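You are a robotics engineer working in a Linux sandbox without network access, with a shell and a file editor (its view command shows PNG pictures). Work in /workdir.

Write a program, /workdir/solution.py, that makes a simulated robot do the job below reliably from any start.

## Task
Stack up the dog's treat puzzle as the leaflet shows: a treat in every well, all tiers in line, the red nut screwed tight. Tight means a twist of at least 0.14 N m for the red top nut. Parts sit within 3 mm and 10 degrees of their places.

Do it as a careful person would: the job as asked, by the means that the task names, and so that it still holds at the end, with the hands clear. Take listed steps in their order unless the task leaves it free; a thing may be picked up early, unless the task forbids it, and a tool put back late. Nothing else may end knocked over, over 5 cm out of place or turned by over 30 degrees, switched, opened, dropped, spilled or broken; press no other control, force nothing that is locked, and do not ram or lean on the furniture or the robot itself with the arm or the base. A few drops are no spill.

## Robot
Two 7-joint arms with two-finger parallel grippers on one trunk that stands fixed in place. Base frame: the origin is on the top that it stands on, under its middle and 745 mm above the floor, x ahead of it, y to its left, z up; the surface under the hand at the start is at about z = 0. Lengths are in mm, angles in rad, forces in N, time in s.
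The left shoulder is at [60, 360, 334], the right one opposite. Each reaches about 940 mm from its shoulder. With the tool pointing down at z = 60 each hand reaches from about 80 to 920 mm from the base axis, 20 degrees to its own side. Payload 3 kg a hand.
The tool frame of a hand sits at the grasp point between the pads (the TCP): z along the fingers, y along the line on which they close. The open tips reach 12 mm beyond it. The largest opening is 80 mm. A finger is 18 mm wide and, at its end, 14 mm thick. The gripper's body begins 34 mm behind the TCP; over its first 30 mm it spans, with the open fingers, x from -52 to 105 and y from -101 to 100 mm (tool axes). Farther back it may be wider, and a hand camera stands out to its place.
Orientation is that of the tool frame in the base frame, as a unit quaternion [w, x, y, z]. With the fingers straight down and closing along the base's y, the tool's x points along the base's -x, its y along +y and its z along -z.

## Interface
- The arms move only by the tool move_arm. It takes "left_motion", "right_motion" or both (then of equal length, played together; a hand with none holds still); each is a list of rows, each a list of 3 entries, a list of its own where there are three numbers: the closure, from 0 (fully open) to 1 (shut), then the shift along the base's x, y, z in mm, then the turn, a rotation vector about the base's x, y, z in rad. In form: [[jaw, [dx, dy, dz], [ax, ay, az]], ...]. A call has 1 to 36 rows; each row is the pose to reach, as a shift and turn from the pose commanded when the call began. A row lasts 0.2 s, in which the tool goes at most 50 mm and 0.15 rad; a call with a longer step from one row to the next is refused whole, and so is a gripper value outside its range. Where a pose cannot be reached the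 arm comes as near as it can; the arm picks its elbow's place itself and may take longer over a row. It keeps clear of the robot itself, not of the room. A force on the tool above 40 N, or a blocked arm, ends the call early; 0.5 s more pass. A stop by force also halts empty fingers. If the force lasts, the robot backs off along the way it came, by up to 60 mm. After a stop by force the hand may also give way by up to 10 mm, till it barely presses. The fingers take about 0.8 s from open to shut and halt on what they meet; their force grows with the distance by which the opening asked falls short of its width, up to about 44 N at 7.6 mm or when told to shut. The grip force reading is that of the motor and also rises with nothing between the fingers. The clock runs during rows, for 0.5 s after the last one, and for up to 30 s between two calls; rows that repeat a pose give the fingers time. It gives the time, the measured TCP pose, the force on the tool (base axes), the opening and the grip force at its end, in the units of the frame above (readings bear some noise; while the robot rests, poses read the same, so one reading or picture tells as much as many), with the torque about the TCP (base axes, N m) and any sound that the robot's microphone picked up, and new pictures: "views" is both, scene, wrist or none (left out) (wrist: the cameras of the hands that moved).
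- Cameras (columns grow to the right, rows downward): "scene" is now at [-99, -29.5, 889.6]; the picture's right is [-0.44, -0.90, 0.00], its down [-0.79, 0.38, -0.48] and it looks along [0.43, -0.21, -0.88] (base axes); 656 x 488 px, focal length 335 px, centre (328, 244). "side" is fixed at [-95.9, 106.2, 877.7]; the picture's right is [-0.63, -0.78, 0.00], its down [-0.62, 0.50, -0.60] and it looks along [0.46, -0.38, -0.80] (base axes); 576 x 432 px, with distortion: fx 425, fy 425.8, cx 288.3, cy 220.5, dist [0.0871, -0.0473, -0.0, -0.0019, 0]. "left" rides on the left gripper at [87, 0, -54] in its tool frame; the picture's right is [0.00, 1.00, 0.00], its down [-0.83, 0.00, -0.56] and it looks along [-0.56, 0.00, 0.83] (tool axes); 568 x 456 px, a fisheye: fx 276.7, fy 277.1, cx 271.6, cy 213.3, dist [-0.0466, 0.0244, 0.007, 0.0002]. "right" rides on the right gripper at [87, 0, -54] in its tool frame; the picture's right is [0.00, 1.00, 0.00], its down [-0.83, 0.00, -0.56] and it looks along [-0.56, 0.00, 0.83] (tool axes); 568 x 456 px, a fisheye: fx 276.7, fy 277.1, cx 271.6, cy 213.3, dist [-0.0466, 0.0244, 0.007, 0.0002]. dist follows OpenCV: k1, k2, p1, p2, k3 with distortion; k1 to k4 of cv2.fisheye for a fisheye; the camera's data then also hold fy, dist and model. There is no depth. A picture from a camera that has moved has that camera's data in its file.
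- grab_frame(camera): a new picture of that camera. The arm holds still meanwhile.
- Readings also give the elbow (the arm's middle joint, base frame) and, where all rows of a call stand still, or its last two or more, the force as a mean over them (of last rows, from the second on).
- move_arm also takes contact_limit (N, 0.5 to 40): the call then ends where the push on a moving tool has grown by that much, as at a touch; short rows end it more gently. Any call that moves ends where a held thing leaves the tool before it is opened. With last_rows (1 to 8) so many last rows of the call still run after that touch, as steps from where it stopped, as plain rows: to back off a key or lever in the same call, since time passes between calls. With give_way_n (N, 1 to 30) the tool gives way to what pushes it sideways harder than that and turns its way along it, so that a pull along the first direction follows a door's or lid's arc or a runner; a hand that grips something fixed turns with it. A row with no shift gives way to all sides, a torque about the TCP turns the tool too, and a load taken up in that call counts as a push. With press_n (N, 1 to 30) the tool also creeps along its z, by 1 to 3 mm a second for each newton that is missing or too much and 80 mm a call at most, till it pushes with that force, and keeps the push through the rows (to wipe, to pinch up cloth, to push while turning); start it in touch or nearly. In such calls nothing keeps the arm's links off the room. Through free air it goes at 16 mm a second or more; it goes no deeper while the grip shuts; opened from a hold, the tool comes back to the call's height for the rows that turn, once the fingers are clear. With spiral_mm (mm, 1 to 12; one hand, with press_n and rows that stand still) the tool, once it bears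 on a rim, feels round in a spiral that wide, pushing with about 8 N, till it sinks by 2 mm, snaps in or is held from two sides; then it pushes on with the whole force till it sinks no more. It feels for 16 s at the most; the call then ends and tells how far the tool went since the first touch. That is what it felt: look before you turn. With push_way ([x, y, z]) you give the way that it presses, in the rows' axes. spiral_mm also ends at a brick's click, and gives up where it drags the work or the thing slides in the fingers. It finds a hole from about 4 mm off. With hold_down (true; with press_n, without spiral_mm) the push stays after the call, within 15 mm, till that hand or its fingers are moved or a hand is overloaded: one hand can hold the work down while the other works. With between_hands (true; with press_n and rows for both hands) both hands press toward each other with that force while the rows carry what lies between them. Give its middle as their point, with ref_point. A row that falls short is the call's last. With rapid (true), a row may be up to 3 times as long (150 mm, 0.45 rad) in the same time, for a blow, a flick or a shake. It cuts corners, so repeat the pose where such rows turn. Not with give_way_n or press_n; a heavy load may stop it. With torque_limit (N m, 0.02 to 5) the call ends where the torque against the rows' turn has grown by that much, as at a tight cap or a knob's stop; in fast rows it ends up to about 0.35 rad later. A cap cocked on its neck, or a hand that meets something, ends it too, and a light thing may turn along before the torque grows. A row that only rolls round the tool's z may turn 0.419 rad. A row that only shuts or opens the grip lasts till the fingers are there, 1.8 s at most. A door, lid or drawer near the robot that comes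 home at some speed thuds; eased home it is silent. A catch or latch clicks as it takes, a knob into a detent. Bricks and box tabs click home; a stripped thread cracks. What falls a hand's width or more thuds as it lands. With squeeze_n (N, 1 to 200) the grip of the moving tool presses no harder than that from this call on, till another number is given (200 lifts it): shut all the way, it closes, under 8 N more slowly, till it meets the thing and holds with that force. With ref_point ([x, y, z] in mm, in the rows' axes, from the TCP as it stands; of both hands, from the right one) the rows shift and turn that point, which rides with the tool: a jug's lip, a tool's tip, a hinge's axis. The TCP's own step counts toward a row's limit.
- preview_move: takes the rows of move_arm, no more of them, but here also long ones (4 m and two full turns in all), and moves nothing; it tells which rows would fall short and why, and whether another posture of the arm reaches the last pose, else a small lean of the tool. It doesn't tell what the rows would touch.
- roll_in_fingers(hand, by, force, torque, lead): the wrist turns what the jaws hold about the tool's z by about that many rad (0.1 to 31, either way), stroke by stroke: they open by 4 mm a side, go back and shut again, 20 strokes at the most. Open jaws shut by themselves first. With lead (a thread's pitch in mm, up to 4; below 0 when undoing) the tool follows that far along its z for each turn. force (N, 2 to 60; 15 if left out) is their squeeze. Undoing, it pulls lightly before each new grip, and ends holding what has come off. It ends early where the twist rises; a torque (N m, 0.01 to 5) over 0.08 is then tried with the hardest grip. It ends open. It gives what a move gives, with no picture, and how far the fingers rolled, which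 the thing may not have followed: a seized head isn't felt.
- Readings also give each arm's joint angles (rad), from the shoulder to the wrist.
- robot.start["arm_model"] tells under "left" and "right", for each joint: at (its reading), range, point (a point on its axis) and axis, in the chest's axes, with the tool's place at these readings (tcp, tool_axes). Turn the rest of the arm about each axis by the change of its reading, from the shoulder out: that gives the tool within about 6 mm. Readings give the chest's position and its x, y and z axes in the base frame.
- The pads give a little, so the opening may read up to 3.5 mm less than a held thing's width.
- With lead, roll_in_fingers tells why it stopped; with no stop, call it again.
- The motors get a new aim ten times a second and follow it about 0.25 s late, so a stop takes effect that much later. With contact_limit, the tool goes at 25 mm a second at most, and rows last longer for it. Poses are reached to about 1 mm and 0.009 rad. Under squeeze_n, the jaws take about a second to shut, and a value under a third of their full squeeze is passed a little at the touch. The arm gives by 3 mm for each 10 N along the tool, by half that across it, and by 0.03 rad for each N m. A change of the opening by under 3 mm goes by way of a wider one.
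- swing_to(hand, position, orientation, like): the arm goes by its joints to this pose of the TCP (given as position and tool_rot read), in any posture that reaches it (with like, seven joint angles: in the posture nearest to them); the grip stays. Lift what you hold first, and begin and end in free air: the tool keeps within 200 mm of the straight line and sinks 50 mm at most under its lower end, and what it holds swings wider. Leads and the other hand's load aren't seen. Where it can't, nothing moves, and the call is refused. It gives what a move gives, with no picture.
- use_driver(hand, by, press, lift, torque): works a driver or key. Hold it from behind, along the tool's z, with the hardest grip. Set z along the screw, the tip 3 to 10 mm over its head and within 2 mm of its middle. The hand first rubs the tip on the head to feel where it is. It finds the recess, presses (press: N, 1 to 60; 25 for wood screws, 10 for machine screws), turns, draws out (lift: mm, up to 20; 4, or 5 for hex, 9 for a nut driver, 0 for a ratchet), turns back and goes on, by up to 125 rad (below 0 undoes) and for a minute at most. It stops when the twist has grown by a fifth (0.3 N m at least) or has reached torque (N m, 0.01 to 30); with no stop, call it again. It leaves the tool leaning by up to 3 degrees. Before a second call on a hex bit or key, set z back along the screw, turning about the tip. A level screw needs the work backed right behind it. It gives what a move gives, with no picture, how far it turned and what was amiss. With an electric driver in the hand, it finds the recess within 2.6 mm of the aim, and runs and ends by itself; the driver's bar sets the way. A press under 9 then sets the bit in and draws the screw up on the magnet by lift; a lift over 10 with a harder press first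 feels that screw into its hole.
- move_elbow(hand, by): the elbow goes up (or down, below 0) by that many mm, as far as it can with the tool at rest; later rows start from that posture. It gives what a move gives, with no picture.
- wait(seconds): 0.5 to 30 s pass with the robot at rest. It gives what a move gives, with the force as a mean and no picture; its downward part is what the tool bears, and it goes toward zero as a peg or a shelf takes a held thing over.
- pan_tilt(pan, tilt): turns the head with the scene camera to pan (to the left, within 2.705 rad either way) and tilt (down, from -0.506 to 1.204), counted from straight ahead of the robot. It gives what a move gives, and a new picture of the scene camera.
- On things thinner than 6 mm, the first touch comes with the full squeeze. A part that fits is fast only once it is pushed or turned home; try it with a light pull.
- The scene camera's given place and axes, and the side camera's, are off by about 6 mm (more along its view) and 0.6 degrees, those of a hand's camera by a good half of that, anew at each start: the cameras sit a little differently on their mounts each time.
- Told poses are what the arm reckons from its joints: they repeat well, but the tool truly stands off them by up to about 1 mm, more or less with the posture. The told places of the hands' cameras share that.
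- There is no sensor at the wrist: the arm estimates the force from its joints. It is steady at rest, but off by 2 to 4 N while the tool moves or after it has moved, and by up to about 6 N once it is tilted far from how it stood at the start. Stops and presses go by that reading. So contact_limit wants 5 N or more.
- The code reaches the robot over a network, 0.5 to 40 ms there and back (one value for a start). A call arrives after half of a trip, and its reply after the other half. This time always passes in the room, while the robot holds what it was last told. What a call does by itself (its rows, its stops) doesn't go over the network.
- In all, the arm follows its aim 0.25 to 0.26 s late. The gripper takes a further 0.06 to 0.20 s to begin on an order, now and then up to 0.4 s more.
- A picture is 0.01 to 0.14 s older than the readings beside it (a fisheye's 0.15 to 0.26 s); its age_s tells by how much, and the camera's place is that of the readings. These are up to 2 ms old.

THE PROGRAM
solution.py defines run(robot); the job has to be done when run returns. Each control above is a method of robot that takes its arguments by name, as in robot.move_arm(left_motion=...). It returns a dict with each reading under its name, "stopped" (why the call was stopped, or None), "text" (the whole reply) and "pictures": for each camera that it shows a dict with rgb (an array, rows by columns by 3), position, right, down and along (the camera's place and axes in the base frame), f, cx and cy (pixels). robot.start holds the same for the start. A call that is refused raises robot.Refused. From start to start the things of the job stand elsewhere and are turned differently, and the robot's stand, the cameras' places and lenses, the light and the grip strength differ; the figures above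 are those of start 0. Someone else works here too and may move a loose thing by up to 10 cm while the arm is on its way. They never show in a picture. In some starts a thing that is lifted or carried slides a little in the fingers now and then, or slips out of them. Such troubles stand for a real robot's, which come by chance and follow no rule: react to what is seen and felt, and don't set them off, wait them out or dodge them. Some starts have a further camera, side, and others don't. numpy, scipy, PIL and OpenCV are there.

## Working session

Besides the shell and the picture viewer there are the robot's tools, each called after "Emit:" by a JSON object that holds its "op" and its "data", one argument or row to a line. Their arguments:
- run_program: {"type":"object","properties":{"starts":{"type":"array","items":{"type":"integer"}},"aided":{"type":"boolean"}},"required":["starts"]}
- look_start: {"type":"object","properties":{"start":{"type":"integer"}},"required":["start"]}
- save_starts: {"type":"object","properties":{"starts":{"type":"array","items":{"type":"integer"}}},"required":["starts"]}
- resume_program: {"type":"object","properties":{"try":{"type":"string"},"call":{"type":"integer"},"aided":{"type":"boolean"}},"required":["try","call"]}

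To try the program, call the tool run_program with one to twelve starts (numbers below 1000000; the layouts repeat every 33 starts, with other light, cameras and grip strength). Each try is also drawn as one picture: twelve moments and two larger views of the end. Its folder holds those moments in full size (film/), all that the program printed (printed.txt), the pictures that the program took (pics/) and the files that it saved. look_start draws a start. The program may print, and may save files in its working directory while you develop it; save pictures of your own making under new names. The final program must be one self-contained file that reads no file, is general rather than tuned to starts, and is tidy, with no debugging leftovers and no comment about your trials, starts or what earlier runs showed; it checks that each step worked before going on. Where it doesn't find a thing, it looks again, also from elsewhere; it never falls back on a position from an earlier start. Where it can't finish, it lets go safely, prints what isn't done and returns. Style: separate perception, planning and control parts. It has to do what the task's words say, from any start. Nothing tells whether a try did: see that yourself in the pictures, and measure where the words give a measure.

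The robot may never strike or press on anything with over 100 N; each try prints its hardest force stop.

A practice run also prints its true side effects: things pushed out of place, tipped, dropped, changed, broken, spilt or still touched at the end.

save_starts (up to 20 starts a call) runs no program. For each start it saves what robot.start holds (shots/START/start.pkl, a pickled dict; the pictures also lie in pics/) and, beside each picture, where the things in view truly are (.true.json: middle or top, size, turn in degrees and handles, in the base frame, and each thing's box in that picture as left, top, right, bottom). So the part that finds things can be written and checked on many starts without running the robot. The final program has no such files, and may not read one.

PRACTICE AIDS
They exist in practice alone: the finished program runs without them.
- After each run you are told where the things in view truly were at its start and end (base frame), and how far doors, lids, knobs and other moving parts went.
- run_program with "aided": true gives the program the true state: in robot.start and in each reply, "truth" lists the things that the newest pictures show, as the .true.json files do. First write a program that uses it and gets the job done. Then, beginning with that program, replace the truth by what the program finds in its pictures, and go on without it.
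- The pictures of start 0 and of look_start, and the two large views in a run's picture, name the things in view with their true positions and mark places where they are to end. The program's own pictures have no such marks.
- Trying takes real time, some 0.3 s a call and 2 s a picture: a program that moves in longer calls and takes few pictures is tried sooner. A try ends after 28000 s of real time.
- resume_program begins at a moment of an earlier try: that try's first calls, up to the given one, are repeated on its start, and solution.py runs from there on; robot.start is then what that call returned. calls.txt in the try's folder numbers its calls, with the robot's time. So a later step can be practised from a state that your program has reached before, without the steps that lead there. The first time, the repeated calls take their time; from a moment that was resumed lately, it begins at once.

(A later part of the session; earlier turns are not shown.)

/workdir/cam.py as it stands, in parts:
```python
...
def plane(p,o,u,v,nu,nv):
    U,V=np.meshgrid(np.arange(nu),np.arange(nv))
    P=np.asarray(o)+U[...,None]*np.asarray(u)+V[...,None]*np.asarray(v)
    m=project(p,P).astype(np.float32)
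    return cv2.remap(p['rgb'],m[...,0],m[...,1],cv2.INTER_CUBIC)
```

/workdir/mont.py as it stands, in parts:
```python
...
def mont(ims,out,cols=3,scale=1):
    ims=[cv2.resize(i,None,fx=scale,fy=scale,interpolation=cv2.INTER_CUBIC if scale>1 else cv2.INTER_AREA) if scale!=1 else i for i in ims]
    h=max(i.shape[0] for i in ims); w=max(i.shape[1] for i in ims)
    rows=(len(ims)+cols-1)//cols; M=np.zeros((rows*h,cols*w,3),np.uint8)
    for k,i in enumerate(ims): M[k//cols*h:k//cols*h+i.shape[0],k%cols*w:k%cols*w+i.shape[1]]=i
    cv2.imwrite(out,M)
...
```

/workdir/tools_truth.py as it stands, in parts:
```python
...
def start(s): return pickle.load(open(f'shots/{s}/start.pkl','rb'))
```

View /workdir/v/a.png

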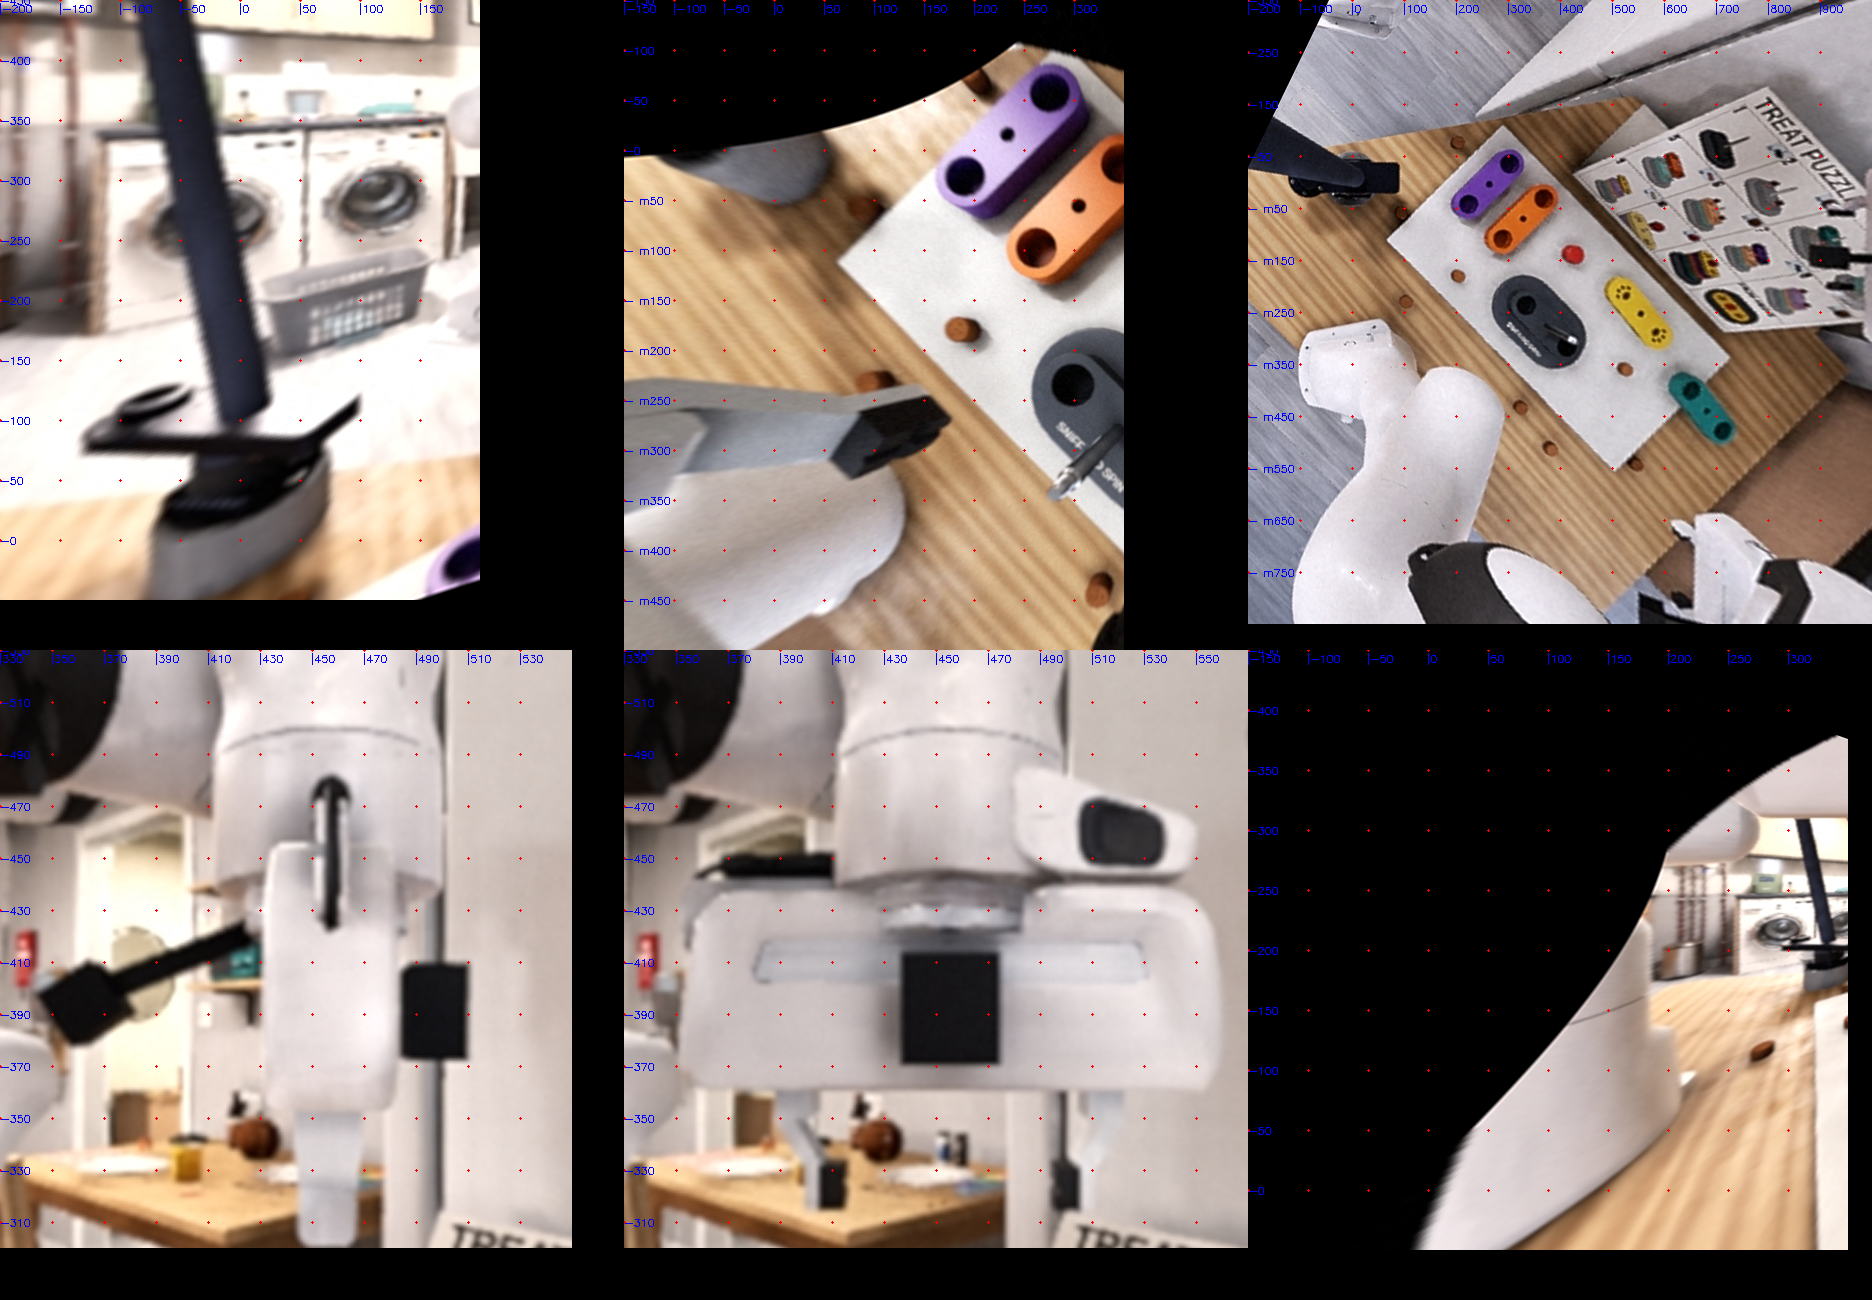

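```bash
cd /workdir && ls && cat lib0.py && cat kin1.py && cat cam.py && cat tools_truth.py && cat mont.py && cat showlog.py && cat pp.sh
```

```text
all.txt
cam.py
geo1.py
geo2.py
kin0.py
kin1.py
lib0.py
lib1.py
mont.py
pics
pp.sh
runs
shots
showlog.py
solution.py
start0
tools_truth.py
v
import numpy as np, pickle, time
from scipy.spatial.transform import Rotation as Rot
def qR(q): return Rot.from_quat([q[1],q[2],q[3],q[0]]).as_matrix()
def Rq(R):
    x,y,z,w=Rot.from_matrix(R).as_quat(); return [w,x,y,z]
DOWN=np.diag([-1.,1,-1])
def Rz(a): return Rot.from_rotvec([0,0,a]).as_matrix()
def Ry(a): return Rot.from_rotvec([0,a,0]).as_matrix()
def Rx(a): return Rot.from_rotvec([a,0,0]).as_matrix()
def ori(yaw,pitch=0): return Rz(np.radians(yaw))@DOWN@Ry(np.radians(pitch))
class R0:
    def __init__(s,robot):
        s.r=robot; s.s=robot.start; s.jaw={'left':0,'right':0}; s.log=[]
    def pose(s,h): return np.array(s.s[h+'_position']),qR(s.s[h+'_tool_rot'])
    def rows(s,h,p,R=None,jaw=None,step=45,astep=.14):
        p0,R0_=s.pose(h); R=R0_ if R is None else R
        d=np.array(p)-p0; w=Rot.from_matrix(R@R0_.T).as_rotvec()
        n=int(max(1,np.ceil(np.linalg.norm(d)/step),np.ceil(np.linalg.norm(w)/astep)))
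        if jaw is not None: s.jaw[h]=jaw
        return [[s.jaw[h],list(map(float,d*i/n)),list(map(float,w*i/n))] for i in range(1,n+1)]
    def go(s,h,p,R=None,jaw=None,step=45,astep=.14,**k):
        rows=s.rows(h,p,R,jaw,step,astep)
        s.s=s.r.move_arm(**{h+'_motion':rows},**k)
        p1,R1=s.pose(h)
        print(h,'go',np.round(p,1),'err',np.round(p1-p,1),'' if R is None else np.round(Rot.from_matrix(R1@R.T).as_rotvec(),3),s.s['stopped'],'F',s.s[h+'_wrist_force'],'open',s.s[h+'_opening'],'t',s.s['clock'])
        return s.s
    def grip(s,h,jaw,**k):
        s.jaw[h]=jaw
        s.s=s.r.move_arm(**{h+'_motion':[[jaw,[0,0,0],[0,0,0]]]},**k)
        print(h,'grip',jaw,s.s[h+'_opening'],s.s[h+'_gripper_force'],s.s[h+'_wrist_force'],s.s['stopped'],'t',s.s['clock'])
    def snap(s,c,tag=''):
        o=s.r.grab_frame(camera=c)
        s.log.append(dict(tag=tag,cam=c,pic=o['pictures'][c],state={k:v for k,v in s.s.items() if k not in('pictures',)},truth=o.get('truth')))
        pickle.dump(s.log,open('log.pkl','wb'))
        return o
def rz(a):
    a=np.asarray(a,float); c,s,o,l=np.cos(a),np.sin(a),np.zeros_like(a),np.ones_like(a)
    return np.stack([c,-s,o,s,c,o,o,o,l],-1).reshape(a.shape+(3,3))
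def ry(a):
    a=np.asarray(a,float); c,s,o,l=np.cos(a),np.sin(a),np.zeros_like(a),np.ones_like(a)
    return np.stack([c,o,s,o,l,o,-s,o,c],-1).reshape(a.shape+(3,3))
UP=np.array([82.5,0,316]);FORE=np.array([-82.5,0,384]);HAND=np.array([-88,0,207.])
class Kin:
    def __init__(s,start,h):
        m=start['arm_model'][h]; s.S=np.array(m['point'][0])+start['chest position']; s.lo,s.hi=np.array(m['range']).T
        g=np.sign(m['axis'][0][2]); s.sg=np.array([g,1,g,1,g,1,g])
    def fk(s,q):
        q=np.asarray(q)*s.sg
        R3=rz(q[...,0])@ry(q[...,1])@rz(q[...,2]); R4=R3@ry(q[...,3]); R6=R4@rz(q[...,4])@ry(q[...,5])
        E=s.S+R3@UP; W=E+R4@FORE
        return W+R6@HAND,R6@rz(q[...,6]),E,W
    def ik(s,p,R,n=120):
        q7=np.linspace(s.lo[6],s.hi[6],n)*s.sg[6]
        R6=R@rz(-q7); D=p-R6@HAND-s.S; a,b=np.linalg.norm(UP),np.linalg.norm(FORE)
        with np.errstate(invalid='ignore'):
            q4=np.arctan2(UP[0],UP[2])-np.arctan2(FORE[0],FORE[2])+np.arccos(((D*D).sum(-1)-a*a-b*b)/(2*a*b))
            D4=ry(-q4)@UP+FORE; D6=np.einsum('nji,nj->ni',R6,D); out=[]
            for k in(1,-1):
                q6=-np.arctan2(D6[:,0],D6[:,2])+k*np.arccos(D4[:,2]/np.hypot(D6[:,0],D6[:,2]))
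                v=np.einsum('nij,nj->ni',ry(q6),D6); q5=np.arctan2(D4[:,1],D4[:,0])-np.arctan2(v[:,1],v[:,0])
                R3=R6@ry(-q6)@rz(-q5)@ry(-q4)
                for j in(1,-1):
                    out.append(np.stack([np.arctan2(j*R3[:,1,2],j*R3[:,0,2]),j*np.arccos(R3[:,2,2]),np.arctan2(j*R3[:,2,1],-j*R3[:,2,0]),q4,q5,q6,q7],-1))
            q=np.concatenate(out)*s.sg; q=(q-s.lo+1e-9)%(2*np.pi)+s.lo-1e-9
            return q[(q<=s.hi+1e-9).all(1)]
    def margin(s,q): return np.minimum(q-s.lo,s.hi-q).min(-1)
class R1(R0):
    def __init__(s,robot,st0=None):
        R0.__init__(s,robot); s.k={h:Kin(st0 or robot.start,h) for h in('left','right')}
    def q(s,h): return np.array(s.s[h+'_joint angles'])
    def swing(s,h,p,R,near=None):
        k=s.k[h]; Q=k.ik(np.array(p,float),R)
        c=np.abs(Q[:,2])+np.abs(Q[:,4])*.5+1/(k.margin(Q)+.01)*.2 if near is None else np.linalg.norm(Q-near,axis=1)
        q=Q[np.argmin(c)]
        try: s.s=s.r.swing_to(hand=h,position=list(map(float,p)),orientation=list(map(float,Rq(R))),like=list(map(float,q)))
        except s.r.Refused as e: print('REFUSED',e); return
        p1,R1=s.pose(h); print(h,'swing',np.round(p),np.round(q,2),np.round(s.q(h)-q,2),np.round(p1-p,1),s.s['stopped'],s.s['clock'])
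import numpy as np, cv2
def project(p,P):
    P=np.asarray(P,float); d=P-np.asarray(p['position'])
    x=d@np.asarray(p['right']); y=d@np.asarray(p['down']); z=d@np.asarray(p['along'])
    fy=p.get('fy',p['f'])
    if p.get('model')=='fisheye':
        r=np.hypot(x,y); th=np.arctan2(r,z); k=p['dist']; t2=th*th
        td=th*(1+t2*(k[0]+t2*(k[1]+t2*(k[2]+t2*k[3])))); s=td/np.maximum(r,1e-9)
        a,b=x*s,y*s
    else:
        a,b=x/z,y/z
        if 'dist' in p:
            k1,k2,p1,p2,k3=p['dist']; r2=a*a+b*b; g=1+r2*(k1+r2*(k2+r2*k3))
            a,b=a*g+2*p1*a*b+p2*(r2+2*a*a), b*g+p1*(r2+2*b*b)+2*p2*a*b
    return np.stack([p['cx']+p['f']*a,p['cy']+fy*b],-1)
def plane(p,o,u,v,nu,nv):
    U,V=np.meshgrid(np.arange(nu),np.arange(nv))
    P=np.asarray(o)+U[...,None]*np.asarray(u)+V[...,None]*np.asarray(v)
    m=project(p,P).astype(np.float32)
    return cv2.remap(p['rgb'],m[...,0],m[...,1],cv2.INTER_CUBIC)
import json,glob,pickle
def truth(s):
    T={}
    for f in sorted(glob.glob(f'shots/{s}/pics/*.true.json')):
        for t in json.load(open(f))['things']:
            T[(t['name'],tuple(t['centre']))]=t
    return list(T.values())
def start(s): return pickle.load(open(f'shots/{s}/start.pkl','rb'))
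import cv2,sys,numpy as np
def mont(ims,out,cols=3,scale=1):
    ims=[cv2.resize(i,None,fx=scale,fy=scale,interpolation=cv2.INTER_CUBIC if scale>1 else cv2.INTER_AREA) if scale!=1 else i for i in ims]
    h=max(i.shape[0] for i in ims); w=max(i.shape[1] for i in ims)
    rows=(len(ims)+cols-1)//cols; M=np.zeros((rows*h,cols*w,3),np.uint8)
    for k,i in enumerate(ims): M[k//cols*h:k//cols*h+i.shape[0],k%cols*w:k%cols*w+i.shape[1]]=i
    cv2.imwrite(out,M)
if __name__=='__main__':
    mont([cv2.imread(f) for f in sys.argv[4:]],sys.argv[1],int(sys.argv[2]),float(sys.argv[3]))
import pickle,sys
from mont import mont
L=pickle.load(open(sys.argv[1]+'/log.pkl','rb'))
idx=eval(sys.argv[2])
mont([L[i]['pic']['rgb'][...,::-1].copy() for i in idx],sys.argv[3],int(sys.argv[4]),float(sys.argv[5]))
sed -e 's/ (the readings are from after the stop); the commanded pose is now the measured one//' -e 's/; the commanded pose now lies on the row.s line, as far along as the tool got//' $1/printed.txt | grep -v -E '^(chest|head|right_|left_elbow|left joints|right joints)' | cut -c1-${2:-220}
```

```bash
cd /workdir && head -c 6000 all.txt; ls shots/0 shots/0/pics; cat shots/0/pics/*scene.true.json | head -c 4000
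```

```text
== 0 [560.5, -90.4, 328.2] [406.1, -507.8, 290.2] [-0.45, 1.073] True [-99.  -29.5 889.6] 335.3 (488, 656, 3) (456, 568, 3) 276.7 fisheye
   treats 8 round dog treat [24.0, 23.0, 15.0] [(109, -230, 8), (204, -180, 18), (329, -431, 8), (549, -537, 8), (98, -61, 8), (520, -353, 18), (203, 71, 8), (386, -509, 8)]
   teal puzzle tier [665, -424, 19] [160, 54, 22] -49.0 6 [-1.0, 39.0]
   orange puzzle tier [318, -71, 21] [160, 54, 22] -135.0 0 [10.0, 32.0]
   purple puzzle tier [255, -7, 21] [160, 54, 22] -135.0 0 [10.0, 32.0]
   yellow puzzle cover [544, -247, 17] [160, 54, 14] 130.0 0 [10.0, 24.0]
   red top nut [417, -137, 21] [36, 36, 22] -88.0 0 [10.0, 33.0]
   puzzle leaflet [639, -68, 133] [420, 193, 265] -45.0 0 [0.0, 265.0]
   puzzle base [357, -265, 74] [200, 120, 127] -45.0 0 [10.0, 137.0]
   white toy board [400, -223, 5] [620, 310, 10] -45.0 0 [0.0, 10.0]
== 1 [477.8, -81.7, 364.5] [371.7, -559.2, 270.8] [-0.22, 1.103] True [-96.  -14.3 887.7] 322.1 (488, 656, 3) (456, 568, 3) 276.7 fisheye
   treats 8 round dog treat [24.0, 23.0, 15.0] [(480, -264, 18), (371, -129, 18), (185, -272, 8), (663, -327, 18), (99, -214, 8), (499, -217, 18), (474, -93, 18), (511, -156, 18)]
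   teal puzzle tier [663, -447, 16] [160, 54, 22] 63.0 8 [-1.0, 34.0]
   orange puzzle tier [269, 38, 21] [160, 54, 22] -57.0 0 [10.0, 32.0]
   purple puzzle tier [151, 25, 17] [160, 54, 22] -43.0 5 [-1.0, 36.0]
   yellow puzzle cover [522, -352, 17] [160, 54, 14] 47.0 0 [10.0, 24.0]
   red top nut [403, -460, 18] [36, 36, 22] 133.0 24 [0.0, 36.0]
   puzzle leaflet [661, -90, 133] [420, 193, 265] -46.0 0 [0.0, 265.0]
   puzzle base [357, -265, 74] [200, 120, 127] -45.0 0 [10.0, 137.0]
   white toy board [400, -223, 5] [620, 310, 10] -45.0 0 [0.0, 10.0]
== 2 [599.7, -85.7, 258.9] [402.4, -547.7, 288.3] [-0.443, 1.066] True [-98.3 -29.3 890.2] 291.1 (488, 656, 3) (456, 568, 3) 276.7 fisheye
   treats 8 round dog treat [24.0, 23.0, 15.0] [(91, -192, 8), (421, -528, 8), (172, 42, 8), (374, -459, 8), (271, -351, 8), (421, -133, 18), (216, 57, 12), (554, -293, 18)]
   teal puzzle tier [615, -368, 21] [160, 54, 22] -135.0 0 [10.0, 32.0]
   orange puzzle tier [318, -71, 21] [160, 54, 22] -135.0 0 [10.0, 32.0]
   purple puzzle tier [255, -7, 21] [160, 54, 22] -135.0 0 [10.0, 32.0]
   yellow puzzle cover [653, -453, 12] [160, 54, 14] -142.0 11 [0.0, 24.0]
   red top nut [200, -274, 11] [36, 36, 22] -112.0 0 [0.0, 23.0]
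   puzzle leaflet [629, -64, 133] [420, 193, 265] -45.0 0 [0.0, 265.0]
   white toy board [400, -223, 5] [620, 310, 10] -45.0 0 [0.0, 10.0]
   puzzle base [357, -265, 74] [200, 120, 127] -45.0 0 [10.0, 137.0]
== 3 [484.7, -7.8, 331.4] [426.9, -391.3, 355.0] [-0.244, 1.08] True [-94.8 -16.3 889.2] 290.9 (488, 656, 3) (456, 568, 3) 276.7 fisheye
   treats 8 round dog treat [24.0, 23.0, 15.0] [(278, -381, 8), (501, -412, 18), (414, -95, 18), (464, -215, 18), (97, -72, 12), (495, -182, 18), (449, -160, 18), (445, -505, 12)]
   teal puzzle tier [680, -409, 19] [160, 54, 22] 121.0 6 [-1.0, 39.0]
   orange puzzle tier [318, -71, 21] [160, 54, 22] -135.0 0 [10.0, 32.0]
   purple puzzle tier [196, 50, 18] [160, 54, 22] 3.0 7 [-2.0, 38.0]
   yellow puzzle cover [552, -304, 17] [160, 54, 14] -135.0 0 [10.0, 24.0]
   red top nut [471, -112, 21] [36, 36, 22] 139.0 0 [10.0, 33.0]
   puzzle leaflet [635, -63, 133] [420, 193, 265] -45.0 0 [0.0, 265.0]
   puzzle base [357, -265, 74] [200, 120, 127] -45.0 0 [10.0, 137.0]
   white toy board [400, -223, 5] [620, 310, 10] -45.0 0 [0.0, 10.0]
== 4 [533.3, -34.0, 290.5] [330.9, -484.6, 274.2] [-0.503, 1.082] True [-101.2  -32.3  889. ] 260.8 (488, 656, 3) (456, 568, 3) 276.7 fisheye
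   treats 8 round dog treat [24.0, 23.0, 15.0] [(263, -354, 8), (166, -274, 8), (206, 80, 8), (378, -462, 8), (419, -186, 18), (537, -510, 18), (71, -170, 8), (500, -182, 18)]
   teal puzzle tier [654, -460, 16] [160, 54, 22] 27.0 7 [-1.0, 34.0]
   orange puzzle tier [325, 11, 21] [160, 54, 22] -37.0 0 [10.0, 32.0]
   purple puzzle tier [204, -55, 21] [160, 54, 22] -141.0 0 [10.0, 32.0]
   yellow puzzle cover [552, -304, 17] [160, 54, 14] -135.0 0 [10.0, 24.0]
   red top nut [386, -109, 21] [36, 36, 22] 0.0 0 [10.0, 33.0]
   puzzle leaflet [629, -64, 133] [420, 193, 265] -45.0 0 [0.0, 265.0]
   puzzle base [357, -265, 74] [200, 120, 127] -45.0 0 [10.0, 137.0]
   white toy board [400, -223, 5] [620, 310, 10] -45.0 0 [0.0, 10.0]
== 5 [518.9, -94.1, 352.9] [370.3, -486.0, 313.6] [-0.361, 1.072] True [-96.6 -24.1 889.8] 324.5 (488, 656, 3) (456, 568, 3) 276.7 fisheye
   treats 8 round dog treat [24.0, 23.0, 15.0] [(140, -107, 18), (383, -449, 12), (131, -251, 8), (485, -393, 18), (95, -165, 8), (216, -325, 8), (307, -393, 8), (624, -461, 12)]
   teal puzzle tier [690, -411, 18] [160, 54, 22] -28.0 6 [-1.0, 38.0]
   orange puzzle tier [368, -69, 21] [160, 54, 22] -62.0 0 [10.0, 32.0]
   purple puzzle tier [183, 36, 17] [160, 54, 22] -150.0 10 [-1.0, 35.0]
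   yellow puzzle cover [473, -536, 15] [160, 54, 14] 74.0 7 [-2.0, 32.0]
   red top nut [510, -163, 21] [36, 36, 22] -153.0 0 [10.0, 33.0]
   puzzle leaflet [629, -64, 133] [420, 193, 265] -45.0 0 [0.0, 265.0]
   puzzle base [357, -265, 74] [200, 120, 127] -45.0 0 [10.0, 137.0]
   white toy board [400, -223, 5] [620, 310, 10] -45.0 0 [0.0, 10.0]
== 6 [623.3, -11.9, 344.9] [372.8, -445.7, 317.0] [-0.672, 1.002] True [-103.2  -45.2  894.7] 253.8 (488, 656, 3) (456, 568, 3) 276.7 fisheye
   treats 8 round dog treat [24.0, 23.0, 15.0] [(190, -175, 18), (364, -425, 8), (397, -143, 18), (578, -495, 13), (243, -170, 18), (547, -530, 12), (125, -36, 8), (485, -404, 18)]
   teal puzzle tier [453, -544, 11] [160, 54, 22] 140.0 0 [0.0, 22.0]
   orange puzzle tier [318, -71, 21] [160, 54, 22] -135.0 0 [10.0, 32.0]
   purple puzzle tier [251, 35, 21] [160, 54, 22] 25.0 0 [10.0, 32.0]
   yellow puzzle cover [552, -304, 17] [160, 54, 14] -135.0 0 [10.0, 24.0]
   red top nut [438, -209, 21] [36, 36, 22] -102.0 0 [10.0, 33.0]
   puzzle leaflet [629, -64, 133] [420, 193, 265] -shots/0:
pics
start.pkl

shots/0/pics:
000_left.json
000_left.png
000_left.true.json
000_right.json
000_right.png
000_right.true.json
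000_scene.json
000_scene.png
000_scene.true.json
000_side.json
000_side.png
000_side.true.json
{"time_s": 0.0, "things": [{"name": "teal puzzle tier", "centre": [665.0, -424.0, 19.0], "size": [160.0, 54.0, 22.0], "yaw": -49.0, "tilt": 6, "foot_top_z": [-1.0, 39.0], "box": [322, 133, 350, 166]}, {"name": "orange puzzle tier", "centre": [318.0, -71.0, 21.0], "size": [160.0, 54.0, 22.0], "yaw": -135.0, "tilt": 0, "foot_top_z": [10.0, 32.0], "box": [250, 254, 305, 287]}, {"name": "purple puzzle tier", "centre": [255.0, -7.0, 21.0], "size": [160.0, 54.0, 22.0], "yaw": -135.0, "tilt": 0, "foot_top_z": [10.0, 32.0], "box": [235, 282, 292, 316]}, {"name": "yellow puzzle cover", "centre": [544.0, -247.0, 17.0], "size": [160.0, 54.0, 14.0], "yaw": 130.0, "tilt": 0, "foot_top_z": [10.0, 24.0], "box": [287, 173, 319, 212]}, {"name": "round dog treat", "centre": [109.0, -230.0, 8.0], "size": [24.0, 23.0, 15.0], "yaw": 94.0, "tilt": 0, "foot_top_z": [0.0, 15.0], "box": [358, 309, 367, 319]}, {"name": "round dog treat", "centre": [204.0, -180.0, 18.0], "size": [24.0, 23.0, 15.0], "yaw": -38.0, "tilt": 0, "foot_top_z": [10.0, 25.0], "box": [326, 285, 334, 295]}, {"name": "round dog treat", "centre": [329.0, -431.0, 8.0], "size": [24.0, 23.0, 15.0], "yaw": -3.0, "tilt": 0, "foot_top_z": [0.0, 15.0], "box": [382, 220, 390, 228]}, {"name": "round dog treat", "centre": [549.0, -537.0, 8.0], "size": [24.0, 23.0, 15.0], "yaw": -50.0, "tilt": 0, "foot_top_z": [0.0, 15.0], "box": [377, 160, 384, 168]}, {"name": "round dog treat", "centre": [98.0, -61.0, 8.0], "size": [24.0, 23.0, 15.0], "yaw": -103.0, "tilt": 0, "foot_top_z": [0.0, 15.0], "box": [301, 340, 311, 350]}, {"name": "round dog treat", "centre": [520.0, -353.0, 18.0], "size": [24.0, 23.0, 15.0], "yaw": -95.0, "tilt": 0, "foot_top_z":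 [10.0, 25.0], "box": [332, 182, 340, 190]}, {"name": "round dog treat", "centre": [203.0, 71.0, 8.0], "size": [24.0, 23.0, 15.0], "yaw": -164.0, "tilt": 0, "foot_top_z": [0.0, 15.0], "box": [238, 325, 248, 335]}, {"name": "round dog treat", "centre": [386.0, -509.0, 8.0], "size": [24.0, 23.0, 15.0], "yaw": 159.0, "tilt": 0, "foot_top_z": [0.0, 15.0], "box": [394, 197, 402, 206]}, {"name": "red top nut", "centre": [417.0, -137.0, 21.0], "size": [36.0, 36.0, 22.0], "yaw": -88.0, "tilt": 0, "foot_top_z": [10.0, 33.0], "box": [280, 228, 293, 241]}, {"name": "puzzle leaflet", "centre": [639.0, -68.0, 133.0], "size": [420.0, 193.0, 265.0], "yaw": -45.0, "tilt": 0, "foot_top_z": [0.0, 265.0], "box": [154, 109, 294, 255]}, {"name": "puzzle base", "centre": [357.0, -265.0, 74.0], "size": [200.0, 120.0, 127.0], "yaw": -45.0, "tilt": 0, "foot_top_z": [10.0, 137.0], "box": [309, 208, 358, 265]}, {"name": "white toy board", "centre": [400.0, -223.0, 5.0], "size": [620.0, 310.0, 10.0], "yaw": -45.0, "tilt": 0, "foot_top_z": [0.0, 10.0], "box": [221, 148, 390, 346]}]}
```

View /workdir/start0/pics/000_scene.png

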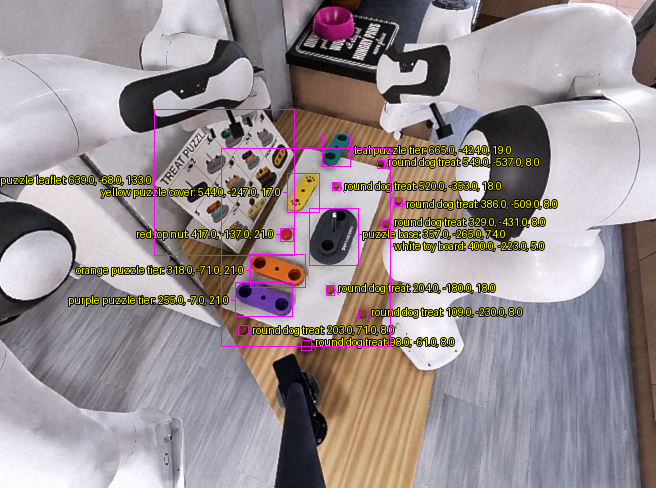

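```bash
cd /workdir && python3 - <<'E'
import pickle
for r in ['004','005','006','008']:
    L=pickle.load(open(f'runs/{r}/log.pkl','rb'))
    print(r,[(i,l['tag'],l['cam']) for i,l in enumerate(L)])
E
python3 showlog.py runs/005 '[0,1,2,3,4,5,6,7,8,12,13,14]' v/a.png 4 0.8
```

```text
Traceback (most recent call last):
  File "<stdin>", line 3, in <module>
FileNotFoundError: [Errno 2] No such file or directory: 'runs/004/log.pkl'
Traceback (most recent call last):
  File "/workdir/showlog.py", line 3, in <module>
    L=pickle.load(open(sys.argv[1]+'/log.pkl','rb'))
                  ~~~~^^^^^^^^^^^^^^^^^^^^^^^^^^^^^
FileNotFoundError: [Errno 2] No such file or directory: 'runs/005/log.pkl'
```

```bash
cd /workdir && ls runs runs/* | head -80; find . -name 'log.pkl' | head
```

```text
runs:
002_start1
004_start0
005_start0
006_start0
007_start0
008_start0
009_start0
010_start0
011_start0
012_start0

runs/002_start1:
pics

runs/004_start0:
calls.txt
film
film.png
log.pkl
pics
printed.txt
solution.py

runs/005_start0:
calls.txt
film
film.png
log.pkl
pics
printed.txt
solution.py

runs/006_start0:
calls.txt
film
film.png
log.pkl
pics
printed.txt
solution.py

runs/007_start0:
calls.txt
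film
film.png
pics
printed.txt
solution.py

runs/008_start0:
calls.txt
film
film.png
log.pkl
pics
printed.txt
solution.py

runs/009_start0:
calls.txt
film
film.png
log.pkl
pics
printed.txt
solution.py

runs/010_start0:
calls.txt
film
film.png
pics
printed.txt
solution.py

runs/011_start0:
calls.txt
film
film.png
./runs/008_start0/log.pkl
./runs/006_start0/log.pkl
./runs/009_start0/log.pkl
./runs/004_start0/log.pkl
./runs/005_start0/log.pkl
```

```bash
cd /workdir && python3 - <<'E'
import pickle
for r in ['004','005','006','008']:
    L=pickle.load(open(f'runs/{r}_start0/log.pkl','rb'))
    print(r,[(i,l['tag'],l['cam']) for i,l in enumerate(L)])
E
python3 showlog.py runs/005_start0 '[0,1,2,3,4,5,6,7,8,12,13,14]' v/a.png 4 0.8
```

```text
004 [(0, '', 'scene'), (1, 'base', 'right'), (2, 'base', 'right'), (3, 'base', 'right'), (4, 'base', 'right'), (5, 'nut', 'right'), (6, 'cover', 'right'), (7, 'treat', 'right'), (8, 'teal', 'right'), (9, 'hand', 'right'), (10, 'hand', 'right'), (11, 'hand', 'right'), (12, 'hand', 'left'), (13, '', 'scene')]
005 [(0, 'hand', 'right'), (1, 'hand', 'right'), (2, 'hand', 'right'), (3, 'hand', 'right'), (4, 'teal', 'right'), (5, 'cover', 'right'), (6, 'treat', 'right'), (7, 'base', 'left'), (8, 'base', 'left'), (9, 'base', 'left'), (10, 'base', 'left'), (11, 'base', 'left'), (12, 'orange', 'left'), (13, 'orange', 'left'), (14, 'nut', 'left')]
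006 [(0, 'hand', 'right'), (1, 'hand', 'right'), (2, 'hand', 'right'), (3, 'hand', 'right'), (4, 'pre', 'left'), (5, 'at', 'left'), (6, 'held', 'left'), (7, 'above', 'left'), (8, 'in', 'left'), (9, 'pre', 'right'), (10, 'at', 'right'), (11, 'held', 'right'), (12, 'above', 'right'), (13, 'in', 'right'), (14, 'at', 'right'), (15, 'held', 'right'), (16, 'above', 'right'), (17, 'down', 'right'), (18, 'pre', 'right'), (19, 'at', 'right'), (20, 'held', 'right'), (21, 'above', 'right'), (22, 'in', 'right'), (23, 'at', 'left'), (24, 'held', 'left'), (25, 'above', 'left'), (26, 'down', 'left'), (27, 'at', 'left'), (28, 'held', 'left'), (29, 'above', 'left'), (30, 'down', 'left'), (31, 'at', 'left'), (32, 'held', 'left'), (33, 'above', 'left'), (34, 'down', 'left'), (35, '', 'scene')]
008 [(0, 'pre', 'right'), (1, 'at', 'right'), (2, 'held', 'right'), (3, 'above', 'right'), (4, 'down', 'right'), (5, 'pre', 'left'), (6, 'at', 'left'), (7, 'held', 'left'), (8, 'above', 'left'), (9, 'down', 'left'), (10, 'pre', 'left'), (11, 'at', 'left'), (12, 'held', 'left'), (13, 'above', 'left'), (14, 'down', 'left'), (15, 'pre', 'left'), (16, 'at', 'left'), (17, 'held', 'left'), (18, 'above', 'left'), (19, 'down', 'left'), (20, 'pre', 'left'), (21, 'at', 'left'), (22, 'held', 'left'), (23, 'above', 'left'), (24, 'on', 'left'), (25, 'rolled', 'left'), (26, 'rolled', 'left'), (27, 'rolled', 'left')]
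```

View /workdir/v/a.png

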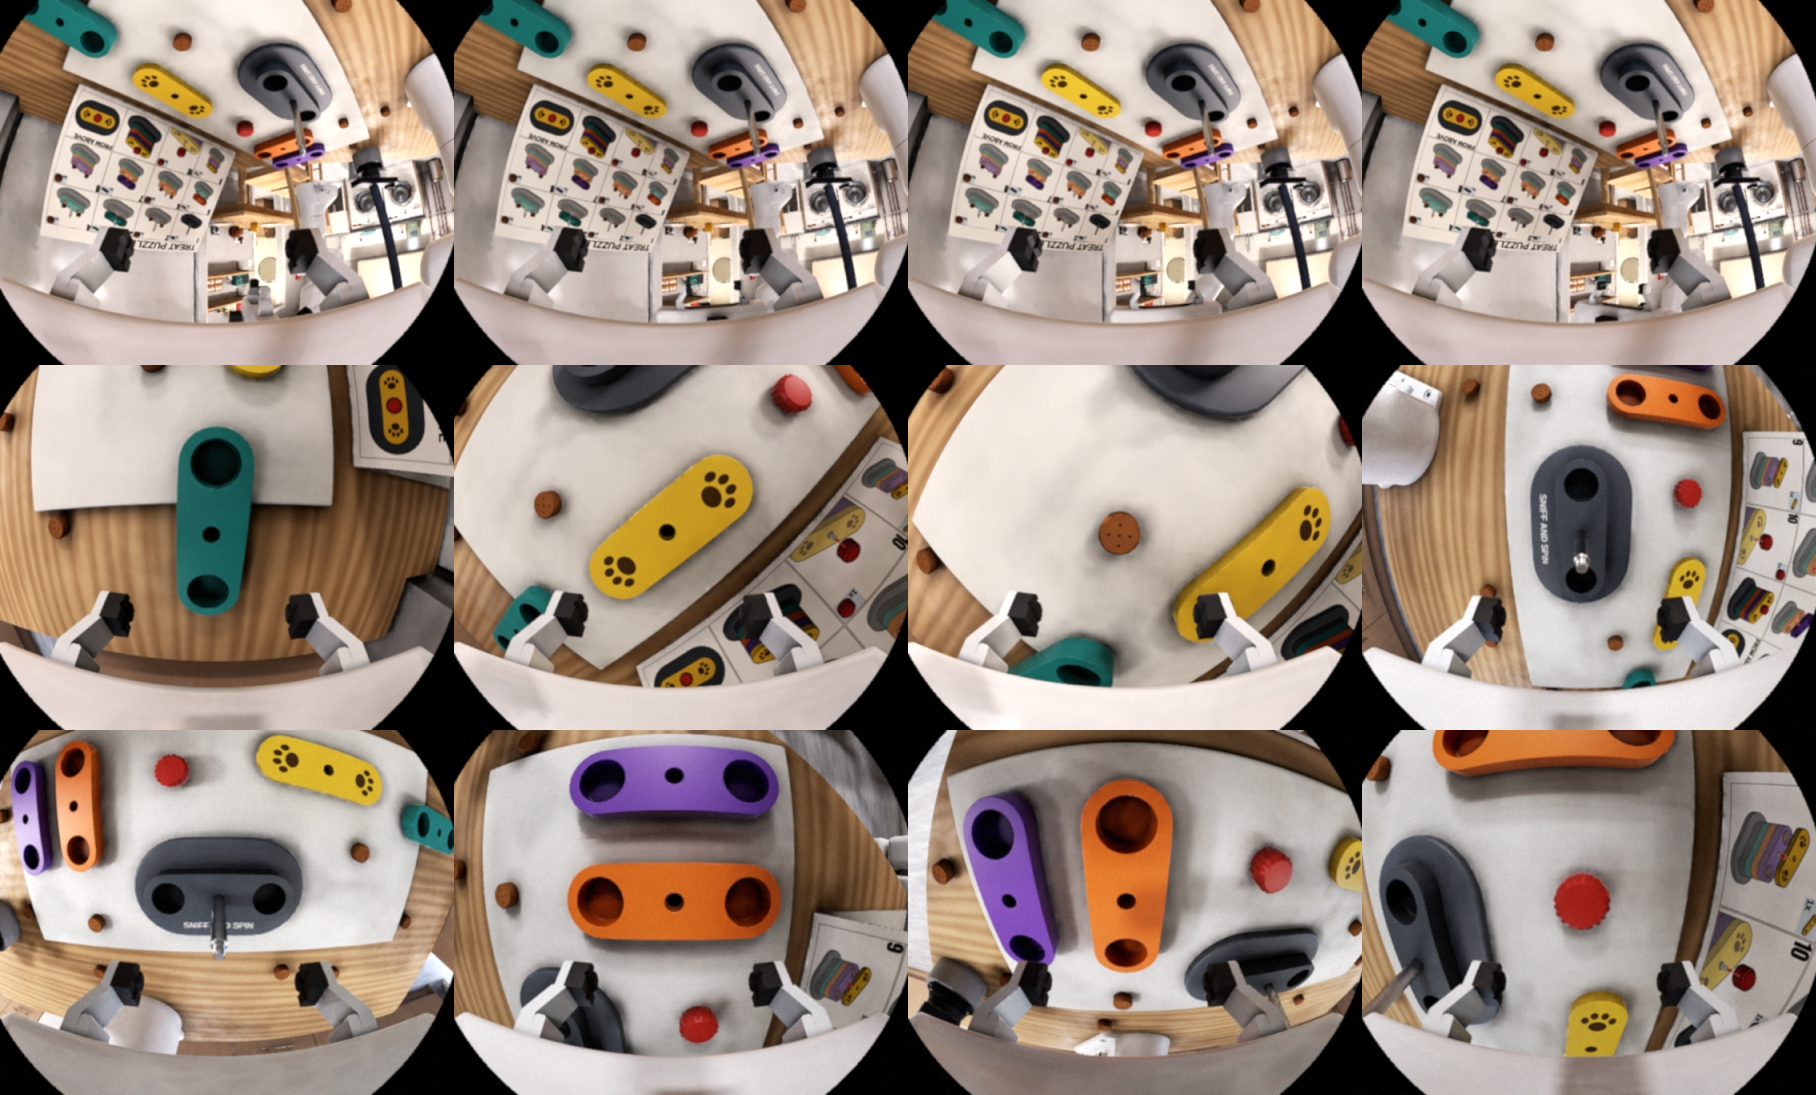

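```bash
cd /workdir && python3 - <<'E'
from tools_truth import *
from cam import *
from mont import mont
ims=[]
for s in range(0,33):
    st=start(s); p=st['pictures']['scene']
    im=plane(p,(1000,400,10),(0,-5,0),(-5,0,0),260,240)
    cv2.putText(im,str(s),(3,15),0,.5,(255,0,0),2)
    ims.append(im[...,::-1].copy())
mont(ims,'v/a.png',7,1)
E
```

```text
(no output)
```

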